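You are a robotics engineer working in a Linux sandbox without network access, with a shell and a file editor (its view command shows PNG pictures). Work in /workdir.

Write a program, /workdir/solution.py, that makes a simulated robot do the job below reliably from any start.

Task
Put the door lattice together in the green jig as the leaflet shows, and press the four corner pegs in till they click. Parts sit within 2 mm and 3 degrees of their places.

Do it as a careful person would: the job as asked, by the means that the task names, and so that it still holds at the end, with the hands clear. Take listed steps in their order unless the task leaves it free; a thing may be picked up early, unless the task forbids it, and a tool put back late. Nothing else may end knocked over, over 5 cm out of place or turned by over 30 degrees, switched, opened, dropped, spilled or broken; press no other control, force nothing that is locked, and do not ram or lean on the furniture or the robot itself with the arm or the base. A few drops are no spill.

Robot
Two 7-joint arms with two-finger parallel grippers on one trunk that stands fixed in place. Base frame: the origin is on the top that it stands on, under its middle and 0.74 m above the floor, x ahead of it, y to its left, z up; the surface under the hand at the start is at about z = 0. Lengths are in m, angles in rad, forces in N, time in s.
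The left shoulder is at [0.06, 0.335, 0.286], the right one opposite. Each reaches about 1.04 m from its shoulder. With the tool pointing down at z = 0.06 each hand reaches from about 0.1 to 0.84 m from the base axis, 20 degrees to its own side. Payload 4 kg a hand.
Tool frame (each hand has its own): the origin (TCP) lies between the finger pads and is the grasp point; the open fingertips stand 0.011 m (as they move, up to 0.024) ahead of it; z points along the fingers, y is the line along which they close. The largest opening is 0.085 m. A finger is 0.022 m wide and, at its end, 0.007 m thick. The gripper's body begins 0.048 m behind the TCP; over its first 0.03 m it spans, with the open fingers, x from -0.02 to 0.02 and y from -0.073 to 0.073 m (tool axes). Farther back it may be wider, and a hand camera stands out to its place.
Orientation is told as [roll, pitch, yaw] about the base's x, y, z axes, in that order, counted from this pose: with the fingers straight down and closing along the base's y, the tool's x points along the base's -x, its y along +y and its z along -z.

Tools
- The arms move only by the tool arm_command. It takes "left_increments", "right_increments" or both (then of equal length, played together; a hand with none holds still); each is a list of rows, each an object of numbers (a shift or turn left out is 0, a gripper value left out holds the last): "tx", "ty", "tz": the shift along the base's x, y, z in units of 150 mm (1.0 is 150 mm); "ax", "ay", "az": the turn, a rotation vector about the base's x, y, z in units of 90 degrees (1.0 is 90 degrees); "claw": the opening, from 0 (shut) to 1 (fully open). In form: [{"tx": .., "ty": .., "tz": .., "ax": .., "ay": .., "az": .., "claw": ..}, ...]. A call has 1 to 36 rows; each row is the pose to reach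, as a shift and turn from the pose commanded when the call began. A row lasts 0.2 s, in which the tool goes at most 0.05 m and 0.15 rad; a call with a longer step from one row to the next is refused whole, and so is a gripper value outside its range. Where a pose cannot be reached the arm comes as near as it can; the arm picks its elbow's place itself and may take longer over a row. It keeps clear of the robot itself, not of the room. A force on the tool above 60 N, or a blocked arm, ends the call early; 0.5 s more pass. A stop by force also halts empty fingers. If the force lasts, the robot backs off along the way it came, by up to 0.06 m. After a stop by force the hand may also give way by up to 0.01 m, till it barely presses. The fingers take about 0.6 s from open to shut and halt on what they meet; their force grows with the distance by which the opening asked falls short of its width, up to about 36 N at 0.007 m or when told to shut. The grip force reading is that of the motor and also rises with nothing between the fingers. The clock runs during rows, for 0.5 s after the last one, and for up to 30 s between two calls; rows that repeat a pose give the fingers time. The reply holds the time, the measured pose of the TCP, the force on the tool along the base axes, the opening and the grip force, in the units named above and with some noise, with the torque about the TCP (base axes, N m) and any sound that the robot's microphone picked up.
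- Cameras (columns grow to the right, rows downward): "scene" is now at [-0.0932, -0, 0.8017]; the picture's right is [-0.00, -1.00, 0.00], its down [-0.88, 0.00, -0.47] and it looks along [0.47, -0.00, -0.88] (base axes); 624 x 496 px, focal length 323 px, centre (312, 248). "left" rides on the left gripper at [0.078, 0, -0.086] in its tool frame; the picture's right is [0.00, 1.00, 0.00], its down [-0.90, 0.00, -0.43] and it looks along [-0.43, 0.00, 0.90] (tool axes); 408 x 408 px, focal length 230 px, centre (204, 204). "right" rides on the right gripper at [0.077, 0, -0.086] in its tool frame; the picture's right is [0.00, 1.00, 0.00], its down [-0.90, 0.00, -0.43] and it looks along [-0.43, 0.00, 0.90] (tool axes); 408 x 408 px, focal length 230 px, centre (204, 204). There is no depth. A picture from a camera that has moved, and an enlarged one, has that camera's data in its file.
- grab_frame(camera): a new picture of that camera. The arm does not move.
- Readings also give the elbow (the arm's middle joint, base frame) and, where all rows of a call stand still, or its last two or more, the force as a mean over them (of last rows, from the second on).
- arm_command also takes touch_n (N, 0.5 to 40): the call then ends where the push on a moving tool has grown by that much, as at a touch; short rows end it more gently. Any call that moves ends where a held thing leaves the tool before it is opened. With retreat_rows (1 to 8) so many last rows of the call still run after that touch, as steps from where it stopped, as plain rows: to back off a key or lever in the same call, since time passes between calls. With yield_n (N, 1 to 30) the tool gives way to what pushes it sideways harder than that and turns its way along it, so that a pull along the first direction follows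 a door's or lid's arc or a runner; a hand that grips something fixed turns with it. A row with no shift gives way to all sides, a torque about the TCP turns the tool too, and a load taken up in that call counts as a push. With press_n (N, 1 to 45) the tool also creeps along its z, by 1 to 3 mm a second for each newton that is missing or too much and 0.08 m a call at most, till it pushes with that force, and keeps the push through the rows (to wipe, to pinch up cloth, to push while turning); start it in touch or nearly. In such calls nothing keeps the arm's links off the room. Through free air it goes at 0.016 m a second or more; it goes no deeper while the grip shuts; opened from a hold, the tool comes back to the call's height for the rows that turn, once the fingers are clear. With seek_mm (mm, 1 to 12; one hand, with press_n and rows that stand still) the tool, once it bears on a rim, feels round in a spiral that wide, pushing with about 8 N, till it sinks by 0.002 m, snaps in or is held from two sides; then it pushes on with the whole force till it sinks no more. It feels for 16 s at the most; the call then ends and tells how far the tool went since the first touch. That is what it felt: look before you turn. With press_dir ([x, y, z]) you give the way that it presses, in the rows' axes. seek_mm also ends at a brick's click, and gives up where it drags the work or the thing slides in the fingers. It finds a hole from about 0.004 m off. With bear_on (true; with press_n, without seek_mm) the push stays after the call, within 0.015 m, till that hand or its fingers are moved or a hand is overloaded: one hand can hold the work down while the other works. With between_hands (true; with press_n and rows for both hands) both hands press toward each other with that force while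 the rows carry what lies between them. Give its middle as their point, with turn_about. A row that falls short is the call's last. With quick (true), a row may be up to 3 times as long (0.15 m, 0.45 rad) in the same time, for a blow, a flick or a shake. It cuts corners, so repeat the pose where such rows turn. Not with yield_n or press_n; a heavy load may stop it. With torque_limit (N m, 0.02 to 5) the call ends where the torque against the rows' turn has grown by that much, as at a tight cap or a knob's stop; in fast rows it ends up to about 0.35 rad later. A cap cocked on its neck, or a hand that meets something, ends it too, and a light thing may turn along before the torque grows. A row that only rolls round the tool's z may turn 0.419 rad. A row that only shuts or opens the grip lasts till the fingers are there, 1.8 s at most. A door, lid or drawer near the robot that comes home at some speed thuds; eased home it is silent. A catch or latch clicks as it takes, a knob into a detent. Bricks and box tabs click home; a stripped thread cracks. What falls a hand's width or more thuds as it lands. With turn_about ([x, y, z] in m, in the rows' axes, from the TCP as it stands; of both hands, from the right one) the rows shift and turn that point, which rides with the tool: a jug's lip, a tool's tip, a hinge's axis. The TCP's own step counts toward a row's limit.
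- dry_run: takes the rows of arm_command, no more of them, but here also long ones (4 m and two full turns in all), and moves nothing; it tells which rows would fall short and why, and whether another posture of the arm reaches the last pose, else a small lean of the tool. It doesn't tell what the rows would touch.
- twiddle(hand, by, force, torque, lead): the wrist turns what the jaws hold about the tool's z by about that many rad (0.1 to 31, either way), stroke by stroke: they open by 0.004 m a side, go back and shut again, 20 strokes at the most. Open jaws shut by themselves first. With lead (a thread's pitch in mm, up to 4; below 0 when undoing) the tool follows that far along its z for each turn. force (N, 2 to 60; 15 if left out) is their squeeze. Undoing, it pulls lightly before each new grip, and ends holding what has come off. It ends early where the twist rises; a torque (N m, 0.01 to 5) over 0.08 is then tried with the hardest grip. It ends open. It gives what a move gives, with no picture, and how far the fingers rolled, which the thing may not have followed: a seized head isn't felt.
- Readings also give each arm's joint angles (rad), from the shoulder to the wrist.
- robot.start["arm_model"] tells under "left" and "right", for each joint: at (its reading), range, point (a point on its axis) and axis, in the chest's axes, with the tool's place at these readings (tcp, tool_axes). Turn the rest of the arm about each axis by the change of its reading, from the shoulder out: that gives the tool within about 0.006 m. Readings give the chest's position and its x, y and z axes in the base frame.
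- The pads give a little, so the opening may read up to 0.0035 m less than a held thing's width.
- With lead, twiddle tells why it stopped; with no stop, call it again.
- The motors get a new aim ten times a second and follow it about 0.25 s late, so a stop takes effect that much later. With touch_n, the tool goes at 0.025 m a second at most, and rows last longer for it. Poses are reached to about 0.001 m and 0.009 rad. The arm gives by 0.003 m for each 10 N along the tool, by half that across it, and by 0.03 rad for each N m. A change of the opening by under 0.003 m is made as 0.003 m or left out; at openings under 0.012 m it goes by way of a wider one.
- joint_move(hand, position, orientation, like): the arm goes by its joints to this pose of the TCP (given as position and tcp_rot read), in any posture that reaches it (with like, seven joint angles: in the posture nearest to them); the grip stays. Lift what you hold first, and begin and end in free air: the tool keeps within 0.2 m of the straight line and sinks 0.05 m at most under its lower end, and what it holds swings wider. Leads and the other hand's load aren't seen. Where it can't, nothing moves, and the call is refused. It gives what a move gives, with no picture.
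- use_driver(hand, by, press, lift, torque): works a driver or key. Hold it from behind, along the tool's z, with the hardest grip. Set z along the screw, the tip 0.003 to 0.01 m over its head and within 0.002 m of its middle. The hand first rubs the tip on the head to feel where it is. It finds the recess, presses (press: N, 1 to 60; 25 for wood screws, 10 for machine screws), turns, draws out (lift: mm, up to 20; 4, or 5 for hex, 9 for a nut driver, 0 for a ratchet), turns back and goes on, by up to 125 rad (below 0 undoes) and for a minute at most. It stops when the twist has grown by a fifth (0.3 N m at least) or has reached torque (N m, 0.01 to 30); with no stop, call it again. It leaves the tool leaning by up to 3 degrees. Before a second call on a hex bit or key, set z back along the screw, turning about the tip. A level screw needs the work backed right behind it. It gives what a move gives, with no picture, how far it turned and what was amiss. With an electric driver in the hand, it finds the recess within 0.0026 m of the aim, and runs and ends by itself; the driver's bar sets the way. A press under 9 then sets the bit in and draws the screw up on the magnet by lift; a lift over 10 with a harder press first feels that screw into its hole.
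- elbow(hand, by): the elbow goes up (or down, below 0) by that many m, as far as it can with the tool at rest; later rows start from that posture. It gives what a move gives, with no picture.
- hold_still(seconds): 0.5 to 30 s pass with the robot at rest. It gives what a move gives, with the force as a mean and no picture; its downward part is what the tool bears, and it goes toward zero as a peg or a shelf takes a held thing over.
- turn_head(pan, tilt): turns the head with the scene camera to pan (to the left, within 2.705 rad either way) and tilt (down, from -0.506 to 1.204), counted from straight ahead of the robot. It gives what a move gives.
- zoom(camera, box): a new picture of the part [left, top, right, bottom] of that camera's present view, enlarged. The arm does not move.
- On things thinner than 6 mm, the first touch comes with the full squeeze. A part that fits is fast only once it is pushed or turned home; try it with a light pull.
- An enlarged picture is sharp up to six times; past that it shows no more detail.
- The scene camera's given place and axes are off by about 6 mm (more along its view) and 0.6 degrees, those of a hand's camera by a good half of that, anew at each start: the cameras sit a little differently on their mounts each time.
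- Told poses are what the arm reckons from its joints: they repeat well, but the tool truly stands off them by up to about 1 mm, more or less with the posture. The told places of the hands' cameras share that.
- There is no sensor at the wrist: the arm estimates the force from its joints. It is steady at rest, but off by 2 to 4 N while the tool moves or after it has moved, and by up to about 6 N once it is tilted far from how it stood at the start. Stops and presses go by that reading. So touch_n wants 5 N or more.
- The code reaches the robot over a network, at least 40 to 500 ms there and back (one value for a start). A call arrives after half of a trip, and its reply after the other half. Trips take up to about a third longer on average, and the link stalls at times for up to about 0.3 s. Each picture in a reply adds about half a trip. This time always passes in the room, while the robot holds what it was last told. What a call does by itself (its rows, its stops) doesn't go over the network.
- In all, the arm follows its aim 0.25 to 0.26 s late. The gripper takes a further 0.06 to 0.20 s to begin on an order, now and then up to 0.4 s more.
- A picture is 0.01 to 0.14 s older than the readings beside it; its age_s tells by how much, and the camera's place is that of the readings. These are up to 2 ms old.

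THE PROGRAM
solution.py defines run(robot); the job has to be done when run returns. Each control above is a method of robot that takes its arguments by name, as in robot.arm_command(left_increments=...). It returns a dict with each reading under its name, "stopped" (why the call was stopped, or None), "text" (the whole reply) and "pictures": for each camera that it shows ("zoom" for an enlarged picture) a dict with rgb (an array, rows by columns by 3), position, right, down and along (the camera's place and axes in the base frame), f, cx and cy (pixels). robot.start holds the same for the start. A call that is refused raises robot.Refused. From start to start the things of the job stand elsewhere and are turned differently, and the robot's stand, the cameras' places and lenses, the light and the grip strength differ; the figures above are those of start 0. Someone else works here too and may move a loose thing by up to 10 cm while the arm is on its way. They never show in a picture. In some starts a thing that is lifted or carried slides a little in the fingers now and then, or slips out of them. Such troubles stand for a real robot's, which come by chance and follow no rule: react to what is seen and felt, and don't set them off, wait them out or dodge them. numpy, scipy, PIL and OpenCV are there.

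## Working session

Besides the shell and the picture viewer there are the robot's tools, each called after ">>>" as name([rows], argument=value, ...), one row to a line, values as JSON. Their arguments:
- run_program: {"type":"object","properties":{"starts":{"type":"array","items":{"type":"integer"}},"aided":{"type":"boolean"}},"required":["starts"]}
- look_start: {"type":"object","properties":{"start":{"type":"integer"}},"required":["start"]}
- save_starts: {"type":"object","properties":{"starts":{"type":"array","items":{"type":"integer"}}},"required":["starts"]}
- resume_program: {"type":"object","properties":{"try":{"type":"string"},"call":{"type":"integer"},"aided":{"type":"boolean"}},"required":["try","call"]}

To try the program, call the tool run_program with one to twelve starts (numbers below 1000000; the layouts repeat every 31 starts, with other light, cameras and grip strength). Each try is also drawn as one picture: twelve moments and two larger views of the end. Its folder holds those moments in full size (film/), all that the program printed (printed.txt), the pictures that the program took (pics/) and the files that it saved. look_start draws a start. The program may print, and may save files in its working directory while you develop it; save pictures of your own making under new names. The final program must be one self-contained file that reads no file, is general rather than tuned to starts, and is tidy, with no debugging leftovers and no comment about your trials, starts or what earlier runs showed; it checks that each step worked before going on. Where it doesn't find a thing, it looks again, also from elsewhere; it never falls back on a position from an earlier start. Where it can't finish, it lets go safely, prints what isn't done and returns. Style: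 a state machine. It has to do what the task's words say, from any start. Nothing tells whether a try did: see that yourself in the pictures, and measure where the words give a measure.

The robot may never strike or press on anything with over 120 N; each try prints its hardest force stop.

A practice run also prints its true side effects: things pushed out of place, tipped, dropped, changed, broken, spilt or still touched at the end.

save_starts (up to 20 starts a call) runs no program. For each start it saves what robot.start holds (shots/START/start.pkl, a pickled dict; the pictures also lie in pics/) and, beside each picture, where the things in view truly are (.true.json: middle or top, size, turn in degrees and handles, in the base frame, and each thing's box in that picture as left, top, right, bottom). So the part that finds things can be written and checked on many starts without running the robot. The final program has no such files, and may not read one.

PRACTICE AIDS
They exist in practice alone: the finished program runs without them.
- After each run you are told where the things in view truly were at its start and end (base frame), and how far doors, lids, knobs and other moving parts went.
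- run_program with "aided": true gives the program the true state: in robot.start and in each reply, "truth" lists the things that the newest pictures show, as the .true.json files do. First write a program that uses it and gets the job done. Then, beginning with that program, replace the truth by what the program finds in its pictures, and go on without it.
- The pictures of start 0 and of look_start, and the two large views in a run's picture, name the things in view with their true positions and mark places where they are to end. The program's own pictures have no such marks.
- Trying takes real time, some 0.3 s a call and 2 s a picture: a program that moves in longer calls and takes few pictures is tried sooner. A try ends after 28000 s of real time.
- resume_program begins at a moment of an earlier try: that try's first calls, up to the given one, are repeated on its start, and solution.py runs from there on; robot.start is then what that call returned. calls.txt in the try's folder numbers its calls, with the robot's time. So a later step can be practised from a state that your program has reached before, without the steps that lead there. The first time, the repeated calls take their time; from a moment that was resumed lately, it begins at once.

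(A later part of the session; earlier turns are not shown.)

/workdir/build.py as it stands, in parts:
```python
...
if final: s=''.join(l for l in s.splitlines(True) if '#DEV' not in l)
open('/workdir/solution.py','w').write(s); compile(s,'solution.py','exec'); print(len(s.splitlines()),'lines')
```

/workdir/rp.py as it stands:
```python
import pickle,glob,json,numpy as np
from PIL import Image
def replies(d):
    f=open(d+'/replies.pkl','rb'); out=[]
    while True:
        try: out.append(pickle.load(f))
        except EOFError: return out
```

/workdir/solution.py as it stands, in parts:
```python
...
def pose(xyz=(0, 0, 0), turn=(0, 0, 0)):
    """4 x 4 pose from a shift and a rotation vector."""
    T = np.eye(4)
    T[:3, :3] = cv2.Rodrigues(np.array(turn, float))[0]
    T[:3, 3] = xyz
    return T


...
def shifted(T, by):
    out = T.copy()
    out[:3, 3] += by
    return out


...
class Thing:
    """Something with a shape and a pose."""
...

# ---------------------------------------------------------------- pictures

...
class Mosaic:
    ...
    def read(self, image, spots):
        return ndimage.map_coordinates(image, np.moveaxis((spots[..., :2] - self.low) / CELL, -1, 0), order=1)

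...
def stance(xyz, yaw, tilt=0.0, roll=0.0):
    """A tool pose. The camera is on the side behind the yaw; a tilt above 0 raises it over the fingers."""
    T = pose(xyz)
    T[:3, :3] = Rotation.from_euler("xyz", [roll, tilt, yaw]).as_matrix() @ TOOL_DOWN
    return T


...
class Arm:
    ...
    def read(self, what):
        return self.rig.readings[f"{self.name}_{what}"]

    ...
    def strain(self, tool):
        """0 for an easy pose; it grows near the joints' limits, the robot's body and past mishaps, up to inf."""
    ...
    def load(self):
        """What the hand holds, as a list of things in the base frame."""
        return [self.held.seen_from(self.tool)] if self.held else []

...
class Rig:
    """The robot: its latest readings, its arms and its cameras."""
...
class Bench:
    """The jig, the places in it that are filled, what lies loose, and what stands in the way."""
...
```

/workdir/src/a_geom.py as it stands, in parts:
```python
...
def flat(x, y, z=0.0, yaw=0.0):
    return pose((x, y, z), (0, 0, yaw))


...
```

```bash
cd /workdir && for s in 1 2 7; do echo == $s; grep -E 'errand|free|seat |TROUBLE|measure|insert|deeper|peg at|press ' runs/010_start$s/log.txt | grep -v STATE | cut -c1-150 | awk '{ if ($1=="errand") last=$0; else { if (last!="") print last; last=""; print } }' | head -120; done | head -150
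```

```text
== 1
   errand left railU(360,205,9 q0.92) [  0. -88.  21.] cost 0.49 open 32 [-175.52    0.      0.  ] [-36.     0.    20.44]
   free [-0.16 -0.12  0.33  1.13  8.2  -3.51] [ 0.11  0.19  1.55  8.73 14.45  1.71] 0.91 128
   free [-0.14  0.09 -0.46  1.93  3.22 -4.08] [ 0.09  0.18  1.52  8.52 14.23  1.68] 1.00 128
   seat 0.21717247790012645 [-0.12 -0.65  0.22] [-1.0, 3.0, 6.9] [-0.36, 0.12, 0.08]
   measure rail [  0. -88.  21.] [-0.57  0.62  0.03 -0.57 -0.01 -0.01] [0.22 0.08 0.2  2.98 2.53 0.94] 1.00 237
   errand left railU(334,283,9 q0.95) [ 0. 88. 21.] cost 0.99 open 32 [172.67   0.     0.  ] [-36.    -0.    20.44]
   free [-0.61 -0.05  0.74  1.73 11.89  0.27] [ 0.11  0.21  1.64  8.72 15.67  1.97] 0.87 126
   free [-0.27  0.05 -0.58  0.06 -0.65  0.79] [ 0.1   0.19  1.58  8.57 14.76  1.78] 0.96 128
   seat -0.1076306099893386 [ 0.15 -0.44 -0.11] [-1.6, 2.0, 7.6] [-0.22, -0.07, -0.17]
   measure rail [ 0. 88. 21.] [ 0.24 -0.22 -0.09  0.24  0.34 -0.32] [0.22 0.08 0.23 2.98 2.7  0.92] 1.00 235
   errand left darkU(269,439,9 q0.96) [ 0.  0. 21.] cost 0.94 open 24 [-178.42  -15.      0.  ] [-39.79   0.    34.11]
   free [ 0.16 -0.28  1.75  0.91 13.13 -3.02] [ 0.42  0.2   1.48  7.27 14.28  2.32] 1.00 120
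   free [ 0.56 -0.37  0.98 -0.55 14.41 -1.82] [ 0.41  0.19  1.47  7.13 14.17  2.25] 1.00 120
   seat -0.311912668652191 [ 0.29 -0.13 -0.31] [0.7, 2.2, 8.4] [-0.09, 0.28, 0.2]
   measure dark [ 0.  0. 21.] [-0.35 -0.47 -0.17 -0.35 -0.39 -0.17] [0.18 0.11 0.14 2.98 1.8  1.33] 0.97 212
   errand left stileU(326,-249,9 q0.94) [118.   0.  21.] cost 0.46 open 32 [178.71   0.     0.  ] [-30.     0.    20.44]
   free [ 0.31 -0.68 -0.51  0.32  4.18 -7.2 ] [ 0.08  0.29  1.08  9.78 11.83  3.6 ] 0.90 112
   free [ 0.38 -0.64 -0.84 -0.76  2.57 -7.45] [ 0.08  0.26  1.1   9.61 10.61  3.2 ] 1.00 112
   seat 0.10614148266266649 [0.16 0.12 0.11] [-0.9, 1.5, 2.5] [-0.21, -0.23, 0.03]
   measure stile [118.   0.  21.] [ 0.36 -0.25  0.09 -0.05 -0.25  0.11] [0.08 0.14 0.14 2.33 2.94 1.24] 0.97 264
   errand right stileU(216,-193,9 q0.83) [-118.    0.   21.] cost 0.68 open 32 [170.29 -15.     0.  ] [-22.41   0.    29.25]
   free [ 0.67  0.35 -0.5   1.29  3.16  6.29] [0.21 0.19 0.76 8.1  9.27 2.99] 0.97 147
   free [ 0.12  0.62 -1.42  1.57 -4.43  6.2 ] [0.23 0.19 0.86 8.32 9.56 2.94] 0.99 149
   seat 0.4960975585215589 [0.18 0.28 0.5 ] [-0.1, -0.5, 8.5] [0.2, 0.03, -0.12]
   measure stile [-118.    0.   21.] [ 0.04 -0.32 -0.42  0.73 -0.32  0.08] [0.08 0.2  0.2  3.49 2.98 1.18] 0.95 217
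   errand right paleU(453,-513,9 q0.92) [72.  0. 21.] cost 0.17 open 24 [164.65   0.     0.  ] [-24.     0.    20.64]
   free [-0.3   0.95 -1.83  0.57 14.19 14.46] [ 0.18  0.18  2.01  9.46 24.57  2.25] 1.00 102
   free [-0.71  1.28 -1.96  0.73 12.83 15.23] [ 0.17  0.19  2.05  9.53 25.03  2.35] 1.00 102
   seat 0.09694371845839472 [ 0.56 -0.3   0.1 ] [-0.3, -2.8, 6.1] [0.34, 0.12, 0.09]
   measure pale [72.  0. 21.] [-0.73 -0.63  0.12 -0.13 -0.63  0.94] [0.06 0.25 0.2  3.14 2.85 0.89] 0.96 247
   errand right paleU(363,-444,9 q0.95) [24.  0. 21.] cost 0.41 open 24 [-175.95    0.      0.  ] [-24.     0.    20.64]
   free [-0.53  0.79 -2.22  1.14 -1.5   1.94] [ 0.15  0.18  2.    9.4  24.6   2.27] 1.00 106
   free [-0.27  0.47 -2.44  0.75  2.41  3.11] [ 0.16  0.18  2.01  9.41 24.84  2.33] 1.00 104
   seat -0.07793156265534662 [ 0.25  0.69 -0.08] [1.5, -3.7, 7.9] [0.38, 0.55, -0.13]
   measure pale [24.  0. 21.] [ 0.51  0.38 -1.35  0.73  0.38 -0.19] [0.06 0.39 0.23 3.45 2.84 0.96] 0.92 228
   errand left paleU(324,-293,9 q0.95) [-24.   0.  21.] cost 0.49 open 24 [176.2   0.    0. ] [-24.     0.    20.64]
   free [ 0.03 -0.03 -1.49 -0.03 15.49 -1.05] [ 0.27  0.21  2.14  9.62 26.65  2.6 ] 1.00 95
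   free [ 0.2  -0.41 -1.59  0.05 13.38 -1.91] [ 0.26  0.21  2.15  9.65 26.4   2.55] 1.00 95
   seat 0.2769959035093901 [-0.35 -0.35  0.28] [-2.9, 0.3, 7.6] [-0.16, -0.5, 0.05]
   measure pale [-24.   0.  21.] [-0.2   0.58 -0.04 -0.63  0.58  0.37] [0.07 0.18 0.15 2.37 2.91 1.18] 0.98 221
   errand right paleU(327,-335,9 q0.92) [-72.   0.  21.] cost 0.64 open 24 [179.99 -15.     0.  ] [-22.41  -0.    29.45]
   free [-0.01  0.36 -0.93  0.43 15.88  7.25] [ 0.36  0.17  1.31  7.22 16.46  2.44] 1.00 132
   free [ 0.21  0.3  -1.13  1.66 15.99  6.95] [ 0.38  0.18  1.37  7.52 16.74  2.52] 0.99 132
   seat -0.2722347210169342 [-0.05  0.14 -0.27] [0.2, -1.5, 6.8] [0.09, 0.22, 0.08]
   measure pale [-72.   0.  21.] [ 1.08  0.57 -0.59  0.62  0.57 -0.02] [0.06 0.3  0.22 3.36 2.83 0.92] 0.95 230
   errand left darkD(342,350,9 q0.89) [  0. -44.  21.] cost 0.86 open 24 [-179.95    0.      0.  ] [-48.     0.    20.64]
   free [-0.05 -0.22  0.11 -0.01  6.45 -5.59] [ 0.23  0.47  2.61  9.99 28.08  4.37] 1.00 33
   free [-0.12 -0.13 -0.25 -0.05 22.51 -3.92] [ 0.22  0.45  2.59  9.99 27.05  4.2 ] 1.00 33
TROUBLE the hand does not reach its pose
   errand left darkD(431,240,9 q0.97) [  0. -44.  21.] cost 0.48 open 24 [135.01   0.     0.  ] [-48.     0.    20.64]
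   free [-0.47 -0.31  0.17 -0.12 10.07 -5.32] [ 0.22  0.46  2.61  9.99 27.48  4.26] 1.00 33
   free [-0.35 -0.68 -0.41 -0.23 21.15 -3.18] [ 0.24  0.45  2.59  9.99 26.98  4.17] 0.97 33
   seat -0.0621381292108163 [ 0.11  0.15 -0.06] [-2.4, 1.6, 6.6] [-0.12, -0.02, -0.09]
   measure dark [  0. -44.  21.] [ 0.65 -0.01  0.67  0.65  0.02  0.21] [0.35 0.09 0.3  2.97 3.9  1.31] 0.90 185
   errand left darkD(334,394,9 q1.00) [ 0. 44. 21.] cost 0.92 open 24 [178.09   0.     0.  ] [-48.     0.    20.64]
   free [ 0.46 -0.36  0.23 -0.12  9.2  -6.89] [ 0.21  0.47  2.61  9.99 27.05  4.28] 1.00 33
   free [ 0.13 -0.24 -0.11 -0.09 18.27 -5.72] [ 0.23  0.49  2.63  9.99 27.25  4.45] 0.94 33
TROUBLE the hand does not reach its pose
   errand left darkD(430,260,9 q1.00) [ 0. 44. 21.] cost 0.53 open 24 [134.87   0.     0.  ] [-48.     0.    20.64]
   free [ 0.19 -0.4   0.28 -0.08  5.29  1.82] [ 0.23  0.44  2.58  9.99 27.34  4.14] 1.00 33
   free [-0.23 -0.41 -0.26 -0.1  15.06  0.93] [ 0.22  0.44  2.57  9.98 26.9   4.07] 0.97 33
   seat 0.21561931421922292 [-0.34 -0.29  0.22] [-1.2, 0.9, 1.9] [-0.28, -0.02, 0.01]
   measure dark [ 0. 44. 21.] [-0.29  0.32  0.25 -0.29 -0.34  0.58] [0.33 0.12 0.3  3.   4.03 1.56] 0.89 142
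   errand right pegS(517,-52,7 q0.96) [118.  88.  30.] cost 0.50 open 26 [-17.63 -20.     0.  ] [-5.17  0.   23.8 ]
   free [ 1.09 -0.05 -1.65  0.38 -6.97  2.05] [0.43 0.06 0.54 9.65 6.56 6.73] 0.96 55
   free [-3.12 -0.21  5.56  0.84 53.08  4.44] [ 0.98  0.13  1.36  9.8  18.67 11.12] 0.76 51
   errand right pegS(348,-236,7 q0.89) [118.  88.  30.] cost 0.54 open 26 [-89.62 -20.     0.  ] [-5.17 -0.   23.8 ]
   free [ 1.14  0.05 -2.59  3.08 -4.51 16.53] [0.38 0.06 0.48 9.6  6.47 6.41] 1.00 56
   free [-1.76  0.41  2.48  0.02 65.81 -2.  ] [ 1.21  0.13  1.69  9.83 27.4  10.74] 0.54 56
   insert 1.5176476168565698 [-0.19 -0.14  6.48] [1.4, -0.8, 2.6]
   free [-1.5   0.13  1.75 -0.26 61.91 -4.29] [ 1.61  0.16  2.29  9.96 29.88 14.2 ] 0.50 54
   insert 4.731881007274577 [-0.25 -0.07  3.27] [-1.5, -2.3, 1.6]
   deeper [-0.35  0.23  2.17] [0.1, -1.8, 10.2]
   free [ 1.58  0.4  -2.9  -0.04  3.2   2.05] [ 0.66  0.14  0.78  9.95 55.19 14.43] 0.47 49
   peg at [-0.59  0.95  9.61]
   measure peg [118.  88.  30.] [-0.05 -0.31 12.02 -0.03  0.25 12.01] [ 0.07  0.27  0.54 11.69  7.84  0.  ] 1.00 64
   press 14 2.9768040266514584 [0.2  0.86 2.98] [2.7, 0.0, 0.6] 1
   measure peg [118.  88.  30.] [-0.16  0.01  0.47  0.09 -0.15  0.46] [ 0.09  0.27  0.65 25.61 12.8   0.  ] 1.00 62
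   errand right pegS(397,-198,7 q0.79) [-118.   88.   30.] cost 0.68 open 26 [133.77 -15.     0.  ] [-5.31  0.   22.46]
TROUBLE the right hand did not get to its pose (no way leads there)
   errand right pegS(388,-241,7 q0.97) [-118.   88.   30.] cost 0.68 open 26 [121.25 -15.     0.  ] [-5.31  0.   22.46]
TROUBLE the right hand did not get to its pose (no way leads there)
   errand right pegS(387,-240,7 q0.79) [-118.   88.   30.] cost 0.68 open 26 [121.85 -15.     0.  ] [-5.31 -0.   22.46]
TROUBLE the right hand did not get to its pose (no way leads there)
   errand right pegS(389,-239,7 q0.75) [-118.   88.   30.] cost 0.68 open 26 [122.39 -15.     0.  ] [-5.31  0.   22.46]
TROUBLE the right hand did not get to its pose (no way leads there)
   errand right pegS(390,-240,7 q0.93) [-118.   88.   30.] cost 0.68 open 26 [122.03 -15.     0.  ] [-5.31  0.   22.46]
TROUBLE the right hand did not get to its pose (no way leads there)
   errand right pegS(388,-240,7 q0.75) [-118.   88.   30.] cost 0.68 open 26 [122.29 -15.     0.  ] [-5.31  0.   22.46]
TROUBLE the right hand did not get to its pose (no way leads there)
   errand right pegS(388,-240,7 q0.79) [-118.   88.   30.] cost 0.68 open 26 [120.22 -15.     0.  ] [-5.31 -0.   22.46]
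TROUBLE the right hand did not get to its pose (no way leads there)
== 2
   errand left railU(431,270,9 q0.97) [  0. -88.  21.] cost 0.42 open 32 [-171.73    0.      0.  ] [-42.    -0.    20.44]
   free [-0.18  0.49  0.93  0.1  48.47 -4.17] [ 0.17  0.22  1.76  8.89 16.47  2.07] 0.90 118
   free [-0.53  0.35  0.45  0.91 39.17 -4.62] [ 0.15  0.21  1.75  8.65 16.57  1.99] 0.96 118
   seat 0.9134466181450291 [ 0.05 -0.39  0.91] [-2.6, -0.9, 6.7] [0.65, -0.25, 0.04]
   measure rail [  0. -88.  21.] [ 0.24  0.1  -0.12  0.24  0.35  0.33] [0.21 0.07 0.21 2.97 2.56 0.9 ] 1.00 246
   errand left railU(277,510,9 q0.96) [ 0. 88. 21.] cost 0.94 open 32 [178.74   0.     0.  ] [-42.     0.    20.44]
   free [-0.9   0.01  0.17  2.    7.21 -4.45] [ 0.13  0.25  1.92  8.94 18.95  2.44] 0.84 113
   free [-0.21  0.56 -0.27  2.21  6.24 -2.45] [ 0.11  0.22  1.8   8.71 17.05  2.03] 1.00 113
   seat 0.5508602531117636 [-0.07 -0.45  0.55] [-2.2, -1.1, -0.2] [0.01, -0.32, 0.01]
   measure rail [ 0. 88. 21.] [-0.09 -0.4   0.21 -0.09 -0.14 -0.4 ] [0.22 0.08 0.21 2.98 2.61 0.98] 0.99 226
   errand left darkU(356,359,9 q1.00) [ 0.  0. 21.] cost 0.67 open 24 [-175.84    0.      0.  ] [-42.     0.    20.64]
   free [-0.62 -0.24  0.06  1.69  2.44 -6.41] [ 0.16  0.22  2.28  8.73 21.18  2.04] 1.00 97
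   free [-0.53 -0.22 -0.47  1.8   7.65 -7.98] [ 0.17  0.23  2.29  8.75 21.14  2.08] 0.99 97
   seat -0.06608301030198038 [ 0.38  0.18 -0.07] [-2.0, 0.0, 7.4] [0.2, -0.11, 0.13]
   measure dark [ 0.  0. 21.] [ 0.26 -0.01  0.    0.26  0.02  0.32] [0.24 0.08 0.21 2.92 2.65 1.07] 0.96 196
   errand left stileU(295,-146,9 q0.95) [118.   0.  21.] cost 0.44 open 32 [177.63   0.     0.  ] [-30.    -0.    20.44]
   free [ 0.28 -0.1  -1.58  0.3   0.12 -0.52] [ 0.21  0.29  1.96  9.85 23.78  3.53] 0.95 93
   free [-0.09 -0.33 -1.96  0.69 -9.17 -1.64] [ 0.18  0.27  1.89  9.7  22.3   3.24] 1.00 93
   seat -0.4066604800334996 [ 0.52  0.21 -0.41] [-2.3, 0.8, 6.2] [-0.15, -0.36, 0.18]
   measure stile [118.   0.  21.] [ 0.52 -0.65  0.07  0.   -0.65  0.04] [0.09 0.15 0.16 2.58 2.95 1.43] 0.95 202
   errand left stileU(325,-217,9 q0.99) [-118.    0.   21.] cost 0.39 open 32 [179.34   0.     0.  ] [-30.     0.    20.44]
   free [-0.18 -0.05 -1.14 -0.21  5.98 -6.98] [ 0.23  0.28  1.93  9.78 23.64  3.37] 0.95 94
   free [-0.18  0.19 -1.35  0.3   0.54 -9.58] [ 0.22  0.27  1.9   9.71 22.57  3.32] 1.00 94
   seat -0.2617663110115508 [ 0.03  0.02 -0.26] [-1.1, -0.3, 6.6] [0.13, 0.08, -0.15]
   measure stile [-118.    0.   21.] [ 0.08 -0.08  0.52 -0.93 -0.08  0.51] [0.09 0.15 0.16 2.54 2.96 1.45] 0.96 196
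   errand left paleU(297,-265,9 q0.92) [72.  0. 21.] cost 0.58 open 24 [179.42   0.     0.  ] [-24.     0.    20.64]
   free [-0.13 -0.11 -2.39  0.65 11.09 -4.73] [ 0.21  0.21  2.23  9.65 27.45  2.64] 1.00 91
   free [-0.3  -0.34 -1.83  0.32 10.89 -4.64] [ 0.22  0.2   2.18  9.55 27.26  2.56] 1.00 91
   seat -0.5628970464698251 [-0.16  0.34 -0.56] [-2.2, 1.0, 8.0] [0.04, -0.14, -0.2]
   measure pale [72.  0. 21.] [-0.02  0.54  0.2  -0.15  0.54  0.21] [0.08 0.17 0.15 2.35 2.92 1.19] 0.98 222
   errand right paleU(361,-373,9 q0.93) [24.  0. 21.] cost 0.56 open 24 [-171.36    0.      0.  ] [-24.     0.    20.64]
   free [-0.32 -0.07 -1.17 -0.57 14.88  4.86] [ 0.23  0.21  2.2   9.61 26.77  2.55] 1.00 91
   free [ 0.04 -0.32 -1.09 -0.71 14.78  5.36] [ 0.23  0.2   2.16  9.54 26.46  2.5 ] 1.00 93
TROUBLE the hand does not reach its pose
   errand left paleU(311,-181,9 q0.98) [24.  0. 21.] cost 0.33 open 24 [-179.79    0.      0.  ] [-24.     0.    20.64]
   free [-0.17 -0.58 -1.65 -0.7  16.51  2.24] [ 0.23  0.21  2.19  9.64 27.21  2.57] 1.00 92
   free [-0.35 -0.37 -1.76  0.08 17.05  3.73] [ 0.23  0.21  2.17  9.59 27.27  2.62] 0.99 92
   seat -0.46276773588270914 [-0.53 -0.08 -0.46] [-1.7, 0.4, 5.3] [0.08, -0.47, 0.12]
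   measure pale [24.  0. 21.] [-0.35  0.47 -0.14  0.33  0.47  0.22] [0.08 0.17 0.15 2.34 2.93 1.21] 0.97 219
   errand right paleU(285,-313,9 q0.94) [-24.   0.  21.] cost 0.65 open 24 [179.86 -15.     0.  ] [-22.41   0.    29.45]
   free [ 0.15 -0.34 -1.2   0.34 11.96  4.09] [ 0.44  0.2   1.64  7.42 20.12  2.62] 0.99 117
   free [ 0.06 -0.14 -1.39 -0.86 10.06  3.56] [ 0.43  0.21  1.63  7.98 20.13  2.73] 0.98 117
   seat 0.1702215791848259 [ 0.17 -0.11  0.17] [-1.8, -1.3, 7.5] [-0.14, -0.32, 0.02]
   measure pale [-24.   0.  21.] [ 0.37  0.36 -0.15  0.66  0.36 -0.3 ] [0.13 0.17 0.16 2.44 2.99 2.01] 0.95 203
   errand right paleU(302,-510,9 q0.76) [-72.   0.  21.] cost 0.66 open 24 [-168.74  -15.      0.  ] [-22.41  -0.    29.45]
   free [-0.13 -0.14 -0.91 -0.1   6.35  5.43] [ 0.4   0.19  1.59  7.42 20.1   2.53] 1.00 117
   free [ 0.02 -0.58 -1.2   0.25 13.56  5.72] [ 0.41  0.21  1.59  7.76 19.49  2.63] 1.00 117
   seat 0.5547045597411896 [0.27 0.06 0.55] [-0.9, -0.8, 10.5] [-0.2, -0.1, -0.2]
   measure pale [-72.   0.  21.] [-0.15  0.2   0.04 -0.04  0.2  -0.28] [0.13 0.18 0.16 2.43 2.99 2.  ] 0.96 202
   errand left darkD(351,404,9 q0.95) [  0. -44.  21.] cost 0.72 open 24 [-178.2    0.     0. ] [-48.     0.    20.64]
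   free [-0.26  0.64 -0.07  0.22 10.43 -2.32] [ 0.26  0.45  2.6   9.98 27.65  4.15] 1.00 33
   free [-0.41  0.36 -0.41  0.12 14.1  -1.61] [ 0.26  0.46  2.61  9.98 27.83  4.26] 0.94 33
   seat -0.026939331250708416 [-0.04  0.2  -0.03] [0.5, -0.7, 7.9] [0.46, 0.14, 0.02]
   measure dark [  0. -44.  21.] [ 0.37  1.09  0.72  0.37 -0.07  0.24] [0.33 0.11 0.29 2.94 3.85 1.31] 0.90 175
   errand left darkD(314,443,9 q0.96) [ 0. 44. 21.] cost 0.90 open 24 [-177.36    0.      0.  ] [-48.     0.    20.64]
   free [-0.38  0.53  0.13  0.14 11.79 -5.72] [ 0.25  0.45  2.6   9.98 27.58  4.17] 1.00 33
```

```bash
cd /workdir && for s in 1 2 7; do echo == $s; awk '/errand (left|right) peg/{p=1} p' runs/010_start$s/log.txt | grep -E 'STATE (carry|insert|press|lay)|free|held|  jig|TROUBLE|measure|insert|deeper|peg at|press |pic' | grep -v '   call' | cut -c1-140 | awk '/STATE carry/{q=1} q' | head -75; done | head -190
```

```text
== 1
STATE carry t 623 tries 1
   pic 353 grab_frame
   pic 354 zoom
   free [ 1.09 -0.05 -1.65  0.38 -6.97  2.05] [0.43 0.06 0.54 9.65 6.56 6.73] 0.96 55
   held [  0.56  -0.05  -1.     0.87 -11.55   2.27] [0.4  0.07 0.5  9.54 6.61 6.21] 0.96 55
   jig [0. 0. 0. 0. 0. 0.] [ 2.   2.   0.7  2.   2.  10. ] 0.00 0
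STATE insert t 627 tries 1
   pic 356 zoom
   free [-3.12 -0.21  5.56  0.84 53.08  4.44] [ 0.98  0.13  1.36  9.8  18.67 11.12] 0.76 51
   held [ 0.12 -0.1   0.27 -0.89 23.33 -2.06] [ 0.57  0.14  0.81  9.9  26.    9.55] 0.51 43
STATE lay_down t 630 tries 1
   pic 362 grab_frame
   pic 364 zoom
STATE carry t 656 tries 2
   pic 370 grab_frame
   pic 371 zoom
   free [ 1.14  0.05 -2.59  3.08 -4.51 16.53] [0.38 0.06 0.48 9.6  6.47 6.41] 1.00 56
   held [  0.5    0.02  -1.77   4.43 -12.13  12.55] [0.36 0.06 0.46 9.48 6.7  6.08] 1.00 55
   jig [0. 0. 0. 0. 0. 0.] [ 2.   2.   0.7  2.   2.  10. ] 0.00 0
STATE insert t 663 tries 2
   pic 375 zoom
   free [-1.76  0.41  2.48  0.02 65.81 -2.  ] [ 1.21  0.13  1.69  9.83 27.4  10.74] 0.54 56
   held [ -0.24   0.55   0.64  -1.4  112.49  -4.  ] [ 0.57  0.15  0.79  9.85 17.82  9.2 ] 0.72 43
   jig [ 0.88 -0.58 -0.06 -0.04 -0.02 -1.34] [0.51 0.38 0.34 1.   1.   4.05] 1.00 9
   insert 1.5176476168565698 [-0.19 -0.14  6.48] [1.4, -0.8, 2.6]
   pic 383 zoom
   free [-1.5   0.13  1.75 -0.26 61.91 -4.29] [ 1.61  0.16  2.29  9.96 29.88 14.2 ] 0.50 54
   held [ -0.21  -0.09  -0.86   1.47 -32.69   4.57] [ 0.51  0.09  0.71  9.68 10.99  7.02] 0.76 55
   jig [ 0.12  0.2   0.01  0.01  0.01 -0.78] [0.5  0.36 0.35 1.   1.   4.05] 1.00 10
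   insert 4.731881007274577 [-0.25 -0.07  3.27] [-1.5, -2.3, 1.6]
   deeper [-0.35  0.23  2.17] [0.1, -1.8, 10.2]
   pic 389 zoom
   free [ 1.58  0.4  -2.9  -0.04  3.2   2.05] [ 0.66  0.14  0.78  9.95 55.19 14.43] 0.47 49
   held [-0.15  0.38 -0.23 -0.27  1.12 -0.71] [ 0.55  0.11  0.81  9.86 37.82  9.1 ] 0.78 32
   peg at [-0.59  0.95  9.61]
STATE press_peg t 686 tries 2
   pic 393 zoom
   jig [-0.87 -0.48  0.28  0.51  0.21 -8.52] [0.34 0.17 0.55 1.84 1.97 1.97] 0.91 118
   measure peg [118.  88.  30.] [-0.05 -0.31 12.02 -0.03  0.25 12.01] [ 0.07  0.27  0.54 11.69  7.84  0.  ] 1.00 64
   press 14 2.9768040266514584 [0.2  0.86 2.98] [2.7, 0.0, 0.6] 1
   pic 397 zoom
   jig [-0.24 -0.18  0.41  0.81  0.32 -0.76] [0.31 0.16 0.53 1.82 1.97 1.84] 0.92 134
   measure peg [118.  88.  30.] [-0.16  0.01  0.47  0.09 -0.15  0.46] [ 0.09  0.27  0.65 25.61 12.8   0.  ] 1.00 62
   pic 400 grab_frame
   pic 402 zoom
STATE carry t 715 tries 1
TROUBLE the right hand did not get to its pose (no way leads there)
STATE lay_down t 717 tries 2
   pic 414 grab_frame
   pic 416 zoom
STATE carry t 738 tries 3
TROUBLE the right hand did not get to its pose (no way leads there)
STATE lay_down t 740 tries 4
   pic 428 grab_frame
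   pic 430 zoom
STATE carry t 761 tries 5
TROUBLE the right hand did not get to its pose (no way leads there)
STATE lay_down t 763 tries 6
   pic 442 grab_frame
   pic 444 zoom
STATE carry t 783 tries 7
TROUBLE the right hand did not get to its pose (no way leads there)
STATE lay_down t 785 tries 8
   pic 456 grab_frame
   pic 458 zoom
STATE carry t 806 tries 9
TROUBLE the right hand did not get to its pose (no way leads there)
STATE lay_down t 808 tries 10
   pic 470 grab_frame
   pic 472 zoom
STATE carry t 828 tries 11
TROUBLE the right hand did not get to its pose (no way leads there)
STATE lay_down t 830 tries 12
   pic 484 grab_frame
   pic 486 zoom
== 2
STATE carry t 560 tries 1
   pic 330 grab_frame
   pic 331 zoom
   free [ 0.47  1.02 -0.69 -0.26  2.69  0.88] [ 0.44  0.06  0.62  9.61 15.26  6.81] 0.96 48
   held [ 0.28  1.01 -0.42 -0.33 -0.51 -0.29] [ 0.35  0.06  0.5   9.45 14.33  6.11] 0.98 48
   jig [0. 0. 0. 0. 0. 0.] [ 2.   2.   0.7  2.   2.  10. ] 0.00 0
STATE insert t 570 tries 1
   pic 333 zoom
   free [-2.85  1.31  6.08 -0.39 56.34 -0.29] [ 0.96  0.08  1.44  9.75 17.58 10.14] 0.73 60
   held [  0.41   1.54   1.32   1.59 102.75   3.98] [ 0.52  0.08  0.75  9.7  12.97  8.31] 0.76 68
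STATE lay_down t 572 tries 1
   pic 339 grab_frame
   pic 341 zoom
STATE carry t 598 tries 2
   pic 348 grab_frame
   pic 349 zoom
   free [ 0.47  0.27 -0.67  5.32  1.62 31.16] [0.41 0.06 0.6  9.63 9.82 6.5 ] 0.94 52
   held [ 0.3   0.21 -0.45  7.56 -0.7  20.08] [ 0.37  0.08  0.54  9.55 10.31  6.83] 0.94 51
   jig [0. 0. 0. 0. 0. 0.] [ 2.   2.   0.7  2.   2.  10. ] 0.00 0
STATE insert t 603 tries 2
   pic 351 zoom
   free [ -2.15   1.17   4.43   0.49 -27.92   3.97] [ 1.2   0.1   1.84  9.88 26.4  13.08] 0.54 69
   held [  0.5    1.35   1.4    1.81 126.24   3.23] [ 0.55  0.09  0.81  9.8  20.73  9.31] 0.61 59
STATE lay_down t 606 tries 2
   pic 357 grab_frame
   pic 359 zoom
STATE carry t 631 tries 3
   pic 366 grab_frame
   pic 367 zoom
   free [-0.32  0.9  -0.27  0.13  4.05  0.95] [ 0.46  0.06  0.63  9.62 16.39  6.83] 0.87 45
   held [-0.3   0.89 -0.29  0.1   4.02  0.31] [ 0.36  0.06  0.49  9.44 14.77  6.18] 0.89 46
   jig [0. 0. 0. 0. 0. 0.] [ 2.   2.   0.7  2.   2.  10. ] 0.00 0
STATE insert t 637 tries 3
   pic 371 zoom
   free [-0.37  0.7  -0.13  0.49 33.64  4.22] [ 0.74  0.08  1.05  9.7  38.83  8.85] 0.73 45
   held [-0.4   0.68  0.32  0.66 83.32  1.14] [ 0.52  0.1   0.76  9.68 17.95  8.47] 0.70 44
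   jig [0. 0. 0. 0. 0. 0.] [1.   1.   0.35 1.   1.   5.  ] 0.00 0
   insert -0.8530644786525488 [ 0.59 -0.2   8.85] [1.7, 4.5, 0.9]
   pic 379 zoom
   free [ -1.65   0.95   2.39   2.23 -18.38  15.5 ] [ 1.28  0.1   1.93  9.79 29.59 10.29] 0.58 53
   held [-0.07  0.88  0.5   1.16 75.4   3.48] [ 0.54  0.1   0.8   9.74 13.81  8.67] 0.68 56
   jig [0. 0. 0. 0. 0. 0.] [1.   1.   0.35 1.   1.   5.  ] 0.00 0
   insert -1.128444949340071 [ 0.58 -0.05  9.13] [1.3, 3.1, 0.4]
stopped in row 3 (right hand): it sank and bears again, or is held from two sides; the commanded pose is now the measured one
   deeper [-1.22  3.35 -2.07] [2.2, 4.4, 0.5]
   pic 386 zoom
   free [ -1.17   1.69   3.28   0.02 -54.85   3.24] [ 1.31  0.12  2.17  9.87 50.39 12.98] 0.80 46
   held [  0.63   1.8    0.57   0.01 -23.01   1.36] [ 0.52  0.09  0.82  9.9  37.45  9.47] 0.74 46
   peg at [-1.67  3.96  6.87]
STATE press_peg t 670 tries 3
   pic 390 zoom
   jig [-1.61  1.71  0.18  0.53  0.15 -3.63] [0.3  0.16 0.54 1.83 1.97 1.82] 1.00 102
   measure peg [118.  88.  30.] [ 0.03  0.27  6.    0.48 -0.11  5.99] [ 0.1   0.26  0.66 24.88 13.37  0.  ] 1.00 62
   press 14 2.432666602469741 [-0.38  0.56  2.43] [0.8, 0.9, -0.2] 1
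   pic 396 zoom
   jig [-0.4   0.05  0.07  0.24  0.13 -1.08] [0.33 0.18 0.54 1.83 1.97 2.06] 1.00 106
   measure peg [118.  88.  30.] [-0.05  0.11  1.22  0.33 -0.24  1.21] [ 0.11  0.27  0.69 25.23 13.64  0.  ] 1.00 60
   pic 399 grab_frame
   pic 401 zoom
STATE carry t 698 tries 1
   pic 407 grab_frame
   pic 408 zoom
   free [ 0.37  0.52 -0.06  2.47 -6.49 15.06] [0.41 0.06 0.58 9.64 9.21 6.83] 0.98 56
   held [ 0.35  0.49 -0.02  3.74 -4.68 10.23] [0.34 0.06 0.48 9.47 8.54 6.2 ] 0.98 57
   jig [ 0.47 -0.03  0.02  0.07 -0.06  3.02] [0.94 0.53 0.64 1.97 1.97 5.7 ] 0.67 52
STATE insert t 708 tries 1
   pic 411 zoom
   free [ 0.44  0.61 -0.13  1.39 -0.71  8.17] [ 0.53  0.08  0.79  9.7  13.81  7.78] 0.75 55
   held [ 0.33  0.61  0.01  1.73 -5.25  4.53] [ 0.42  0.08  0.62  9.59 12.52  6.87] 0.75 55
   jig [ 0.45  0.93  0.05  0.02  0.02 -1.07] [0.35 0.23 0.33 0.99 1.   2.49] 1.00 24
   insert 6.556702849305415 [ 0.3  -0.29  1.44] [1.2, 4.3, 3.0]
   deeper [ 0.1  -0.19 -0.46] [0.8, 3.6, 4.7]
   pic 417 zoom
   free [ 0.24  0.63  8.88 -0.41 13.57 -0.36] [ 0.79  0.18  1.1   9.99 58.41 14.9 ] 0.61 28
   held [  3.34   1.46   1.79   0.46 -16.17   1.1 ] [ 0.49  0.15  0.85  9.97 39.69  9.79] 0.48 44
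== 7
STATE carry t 485 tries 1
   pic 304 grab_frame
   pic 305 zoom
   free [ 1.    0.51 -1.1  -0.12 -2.16 -0.69] [0.41 0.06 0.56 9.6  7.52 6.56] 0.93 55
   held [ 0.66  0.52 -0.64 -0.25 -7.04 -0.43] [0.36 0.06 0.5  9.45 7.2  5.93] 0.95 55
   jig [0. 0. 0. 0. 0. 0.] [ 2.   2.   0.7  2.   2.  10. ] 0.00 0
STATE insert t 492 tries 1
   pic 309 zoom
   free [-0.68  0.86  1.78 -1.01 39.5  -4.45] [ 1.49  0.09  2.16  9.75 31.53  9.37] 0.61 54
   held [  0.16   0.8    0.08   1.04 -12.41   2.26] [ 0.54  0.08  0.78  9.61 14.04  6.66] 0.68 56
   jig [ 0.52  0.76 -0.01 -0.03  0.01 -3.22] [0.51 0.38 0.34 1.   1.   4.04] 1.00 9
   insert 5.799770476910278 [-0.2   0.47  2.2 ] [-3.4, -1.7, 3.1]
   deeper [-0.5   0.47  0.7 ] [-3.4, -3.1, 8.1]
   pic 315 zoom
   free [ 1.02  0.95 -1.08  0.34  3.78  0.28] [ 0.68  0.14  0.9   9.94 54.85 14.65] 0.73 30
   held [ 0.34  0.95 -0.05  0.3  -1.75 -0.04] [ 0.51  0.12  0.77  9.94 37.73  9.89] 0.73 30
   peg at [-0.19  0.48  8.55]
STATE press_peg t 505 tries 1
   pic 319 zoom
   jig [0.5  0.75 0.1  0.25 0.24 1.81] [0.29 0.13 0.53 1.84 1.96 1.53] 0.90 113
   measure peg [118.  88.  30.] [ 0.08  0.18  8.23  0.04 -0.1   8.23] [ 0.11  0.26  0.59 25.11 14.14  0.  ] 1.00 61
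   press 14 3.7708243860730057 [ 1.32 -0.02  3.77] [-2.5, -1.0, 1.4] 0
   press 28 -0.22917561392699765 [ 0.52  0.18 -0.23] [-3.7, -3.0, 0.7] 1
   pic 326 zoom
   jig [-0.48  0.14  0.11  0.38  0.18 -0.1 ] [0.28 0.13 0.52 1.83 1.96 1.53] 0.98 116
   measure peg [118.  88.  30.] [-0.05  0.08  0.56  0.17 -0.19  0.56] [ 0.11  0.26  0.65 24.95 14.21  0.  ] 1.00 60
   pic 328 grab_frame
   pic 330 zoom
STATE carry t 538 tries 1
   pic 337 grab_frame
   pic 338 zoom
   free [ 1.18  0.84 -0.82  1.73 -2.64  9.25] [ 0.52  0.07  0.73  9.55 10.09  8.6 ] 0.87 45
   held [  0.58   0.85   0.06   2.41 -10.99   4.84] [0.46 0.07 0.66 9.38 8.06 7.14] 0.88 51
   jig [ 0.8  -1.74 -0.04  0.02  0.02  2.  ] [0.84 0.44 0.61 1.96 1.95 5.06] 0.80 55
STATE insert t 553 tries 1
   pic 342 zoom
   free [1.18 1.8  1.5  0.13 4.72 0.97] [ 1.64  0.19  2.61  9.98 58.39 14.74] 0.35 37
```

```bash
cd /workdir && python3 replay.py runs/010_start1 353 397 | tail -1; ls pics/ov
```

```text
replayed 398 cpu 44
001_354_held.png
002_354_jig.png
003_356_held.png
004_362_approach.png
005_364_take.png
006_371_held.png
007_371_jig.png
008_375_held.png
009_375_jig.png
010_383_held.png
011_383_jig.png
012_389_held.png
013_393_jig.png
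014_393_measure.png
015_397_jig.png
016_397_measure.png
```

```bash
cd /workdir && cat > sheet.py <<'E'
import sys,glob,numpy as np
from PIL import Image
def sheet(fs,out='/workdir/pics/a.png',c=3,size=None):
    ims=[Image.open(f).convert('RGB') for f in fs]
    if size: ims=[i.resize((size,int(size*i.height/i.width))) for i in ims]
    ims=[np.array(i) for i in ims]; h=max(i.shape[0] for i in ims); w=max(i.shape[1] for i in ims); c=min(c,len(ims))
    W=np.zeros((h*((len(ims)+c-1)//c),w*c,3),np.uint8)
    for k,i in enumerate(ims): W[(k//c)*h:(k//c)*h+i.shape[0],(k%c)*w:(k%c)*w+i.shape[1]]=i
    Image.fromarray(W).save(out)
if __name__=='__main__':
    al=sorted(glob.glob('/workdir/pics/ov/*.png'))
    sheet([al[int(k)-1] for k in sys.argv[1:]])
E
python3 sheet.py 1 2 3 8 12 14
```

```text
(no output)
```

View /workdir/pics/a.png

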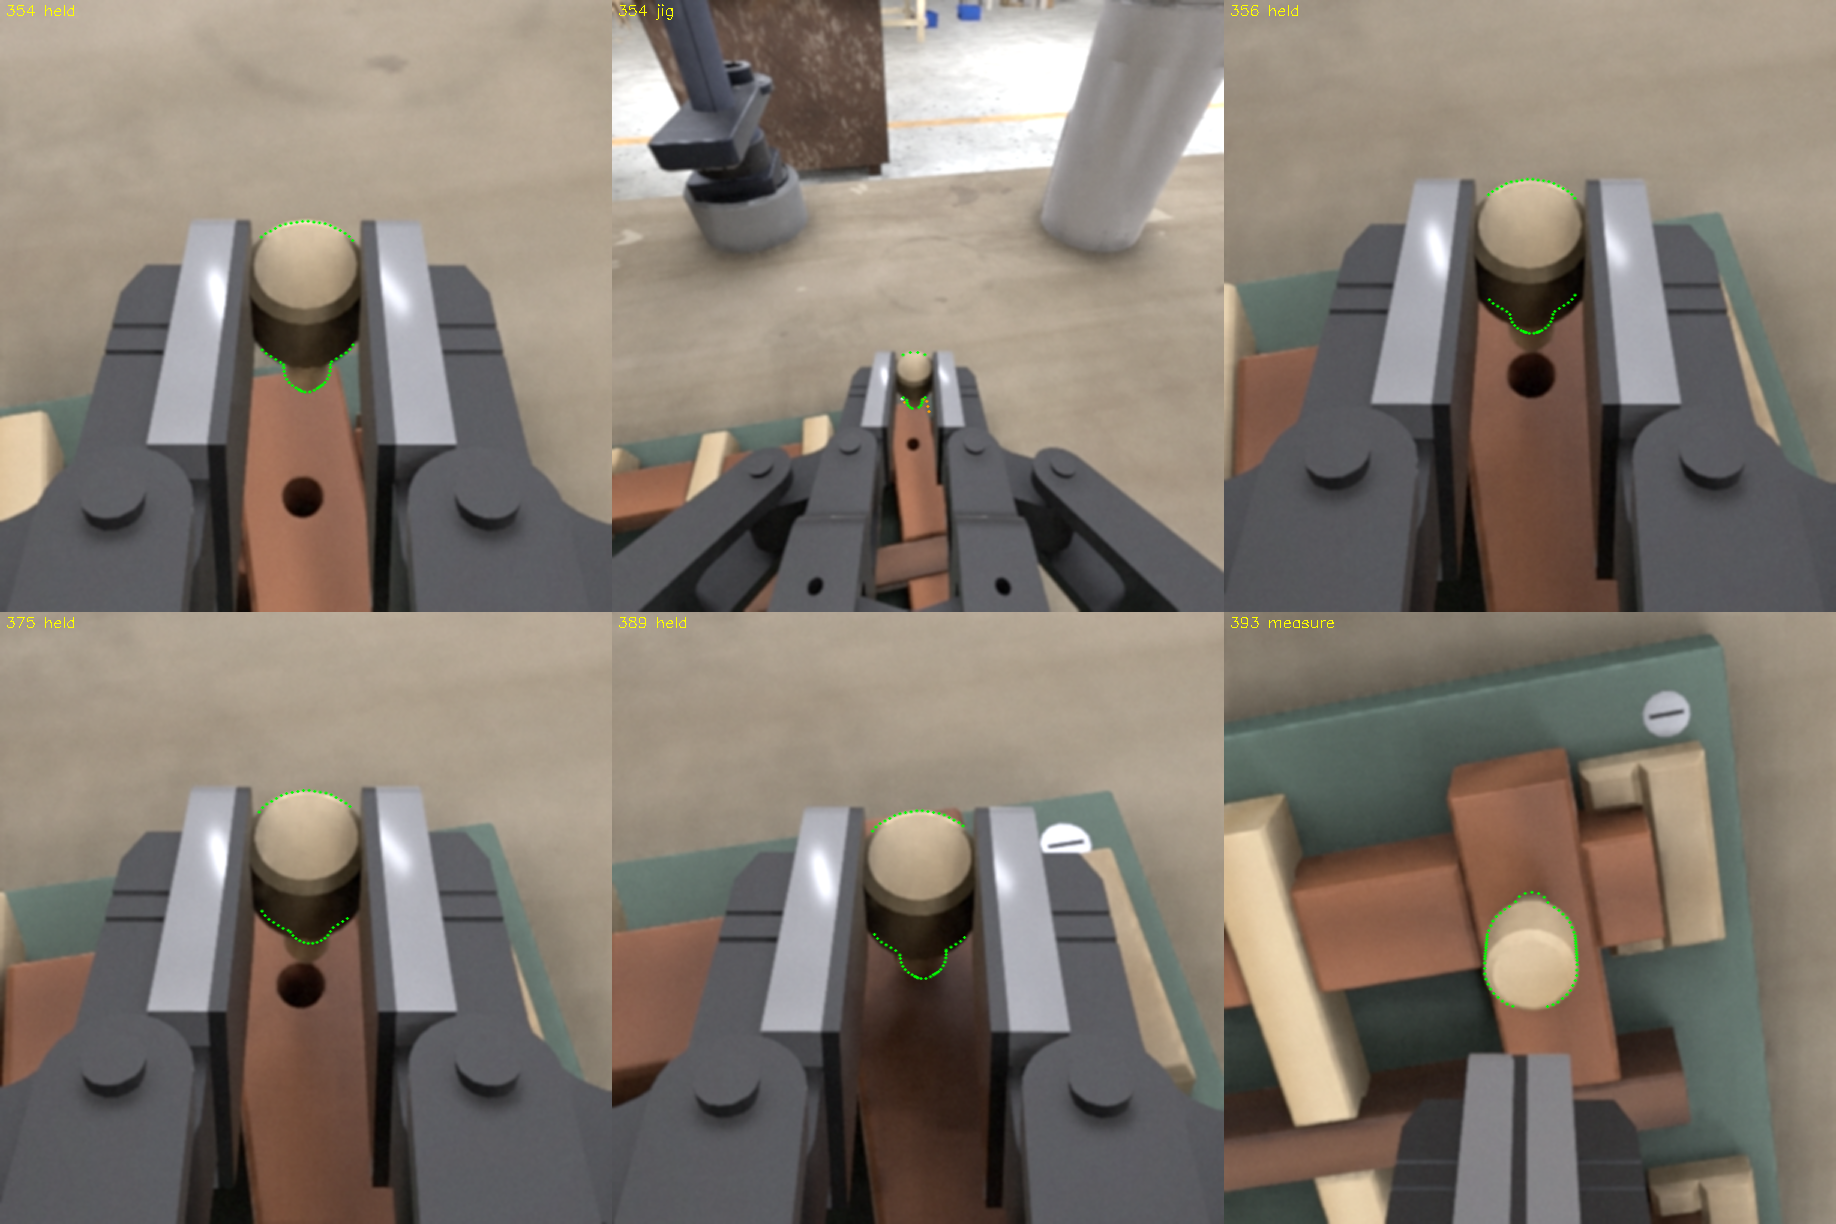

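```bash
cd /workdir && cat > lib.py <<'E'
import sys,os,types,glob,pickle,numpy as np
from PIL import Image
def load_sol(path='/workdir/solution.py'):
    mod=types.ModuleType('sol'); sys.modules['sol']=mod; os.makedirs('/tmp/rp',exist_ok=True)
    exec(compile(open(path).read(),path,'exec'),mod.__dict__); return mod
def fake_rig(S,d='/workdir/runs/010_start1'):
    from rp import replies
    st=replies(d)[0][2]
    for p in st['pictures'].values(): p['rgb']=np.zeros((408,408,3),np.uint8)
    class R: start=st
    return S.Rig(R())
def state(S,f):
    d=pickle.load(open(f,'rb')); b=S.Bench(d['jig'],[S.Thing(*t) for t in d['walls']])
    allp=[p for s in b.steps for p in s]; b.filled=[allp[i] for i in d['filled']]; b.loose=[S.Thing(*t) for t in d['loose']]
    return b,d
E
cat > t2.py <<'E'
from lib import *
S=load_sol(); rig=fake_rig(S); np.set_printoptions(precision=2,suppress=True,linewidth=250)
for jy in (0,0.05):
  for hx in (0.262,0.438):
    for hy in (-0.118,0.118):
      print('hole',hx,round(hy+jy,3))
      for arm in rig.arms:
        for tilt in (55,65,75):
          row=[]
          for yaw in range(-180,180,10):
            T=S.stance((hx,hy+jy,0.044),yaw*S.DEG,tilt*S.DEG)@S.pose((5e-3,0,-0.018))
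            s=max(arm.strain(T),arm.strain(S.shifted(T,S.UP*0.05)))
            if s<9: row.append('%d:%.1f'%(yaw,s))
          if tilt==65: print('  ',arm.name,tilt,' '.join(row))
          else: print('  ',arm.name,tilt,len(row),min([r.split(':')[1] for r in row],default=None))
E
python3 t2.py
```

```text
hole 0.262 -0.118
   left 55 7 0.4
   left 65 0:0.8 10:0.5 20:0.6 30:0.7 40:1.0
   left 75 3 0.6
   right 55 0 None
   right 65 
   right 75 0 None
hole 0.262 0.118
   left 55 0 None
   left 65 
   left 75 0 None
   right 55 7 0.4
   right 65 -40:1.0 -30:0.7 -20:0.6 -10:0.5 0:0.8
   right 75 3 0.6
hole 0.438 -0.118
   left 55 7 0.1
   left 65 30:0.8 40:0.1 50:0.2 60:0.4 70:0.8
   left 75 3 0.2
   right 55 11 0.7
   right 65 -60:1.0 -50:0.8 -40:0.8 -30:0.8 90:0.8 100:0.8 110:0.9
   right 75 4 0.8
hole 0.438 0.118
   left 55 11 0.7
   left 65 -110:0.9 -100:0.8 -90:0.8 30:0.8 40:0.8 50:0.8 60:1.0
   left 75 4 0.8
   right 55 7 0.1
   right 65 -70:0.8 -60:0.4 -50:0.2 -40:0.1 -30:0.8
   right 75 3 0.2
hole 0.262 -0.068
   left 55 7 0.7
   left 65 0:0.7 10:0.7 20:0.8 30:1.0
   left 75 2 0.7
   right 55 0 None
   right 65 
   right 75 0 None
hole 0.262 0.168
   left 55 0 None
   left 65 
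   left 75 0 None
   right 55 6 0.2
   right 65 -40:0.7 -30:0.5 -20:0.3 -10:0.3
   right 75 4 0.3
hole 0.438 -0.068
   left 55 9 0.2
   left 65 -120:0.8 30:0.5 40:0.3 50:0.4 60:0.6 70:0.9
   left 75 3 0.3
   right 55 12 0.6
   right 65 -60:0.9 -50:0.7 -40:0.6 -30:0.6 100:0.6 110:0.6 120:0.7 130:0.9
   right 75 4 0.6
hole 0.438 0.168
   left 55 8 0.9
   left 65 -100:1.0 -90:0.9 -80:0.9 30:1.0 40:0.9 50:0.9
   left 75 4 0.8
   right 55 7 0.1
   right 65 -70:0.6 -60:0.3 -50:0.1 -40:0.3
   right 75 4 0.2
```

```bash
cd /workdir && cat > t3.py <<'E'
from lib import *
S=load_sol(); rig=fake_rig(S); np.set_printoptions(precision=2,suppress=True,linewidth=250)
print(rig.robot.start['arm_model']['left']['range'])
for x in (0.2,0.3,0.4,0.5):
  for y in (-0.25,0,0.25):
    out=[]
    for sp in (-30,0,30):
      row=[]
      for arm in rig.arms:
        for yaw in (0,180):
          R=S.flat(x,y,0.1,sp*S.DEG)@S.pose(turn=(-arm.side*45*S.DEG,0,0))@S.flat(0,0,0,yaw*S.DEG)@S.stance((-0.04,0,0.02),0)
          row.append(max(arm.strain(R),arm.strain(R@S.pose((0,0,-0.06)))))
      out.append(np.array(row))
    print(x,y,*out)
E
python3 t3.py
```

```text
[[-3.05433, 3.05433], [-2.19911, 2.19911], [-3.05433, 3.05433], [0.03491, 2.53073], [-3.05433, 3.05433], [-2.04204, 2.04204], [-3.05433, 3.05433]]
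0.2 -0.25 [0.21 0.01  inf  inf] [inf inf inf inf] [ inf  inf 0.56 0.  ]
0.2 0 [inf  0. inf inf] [inf inf inf inf] [inf inf inf  0.]
0.2 0.25 [0.56 0.    inf  inf] [inf inf inf inf] [ inf  inf 0.21 0.01]
0.3 -0.25 [0.44 0.    inf  inf] [ inf 0.53 0.95 0.  ] [inf inf  0.  0.]
0.3 0 [ 0.  0. inf inf] [ inf 0.36  inf 0.36] [inf inf  0.  0.]
0.3 0.25 [ 0.  0. inf inf] [0.95 0.    inf 0.52] [ inf  inf 0.44 0.  ]
0.4 -0.25 [0.74 0.    inf 0.05] [0.45 0.05 0.   0.  ] [inf inf  0.  0.]
0.4 0 [0.03 0.    inf  inf] [0.26 0.04 0.26 0.04] [ inf  inf 0.03 0.  ]
0.4 0.25 [ 0.  0. inf inf] [0.   0.   0.45 0.05] [ inf 0.05 0.74 0.  ]
0.5 -0.25 [ inf  inf 0.15 0.01] [ inf 0.   0.01 0.  ] [inf inf  0.  0.]
0.5 0 [0.17 0.    inf 0.91] [0.13 0.   0.13 0.  ] [ inf 0.91 0.17 0.  ]
0.5 0.25 [ 0.  0. inf inf] [0.01 0.    inf 0.  ] [0.15 0.01  inf  inf]
```

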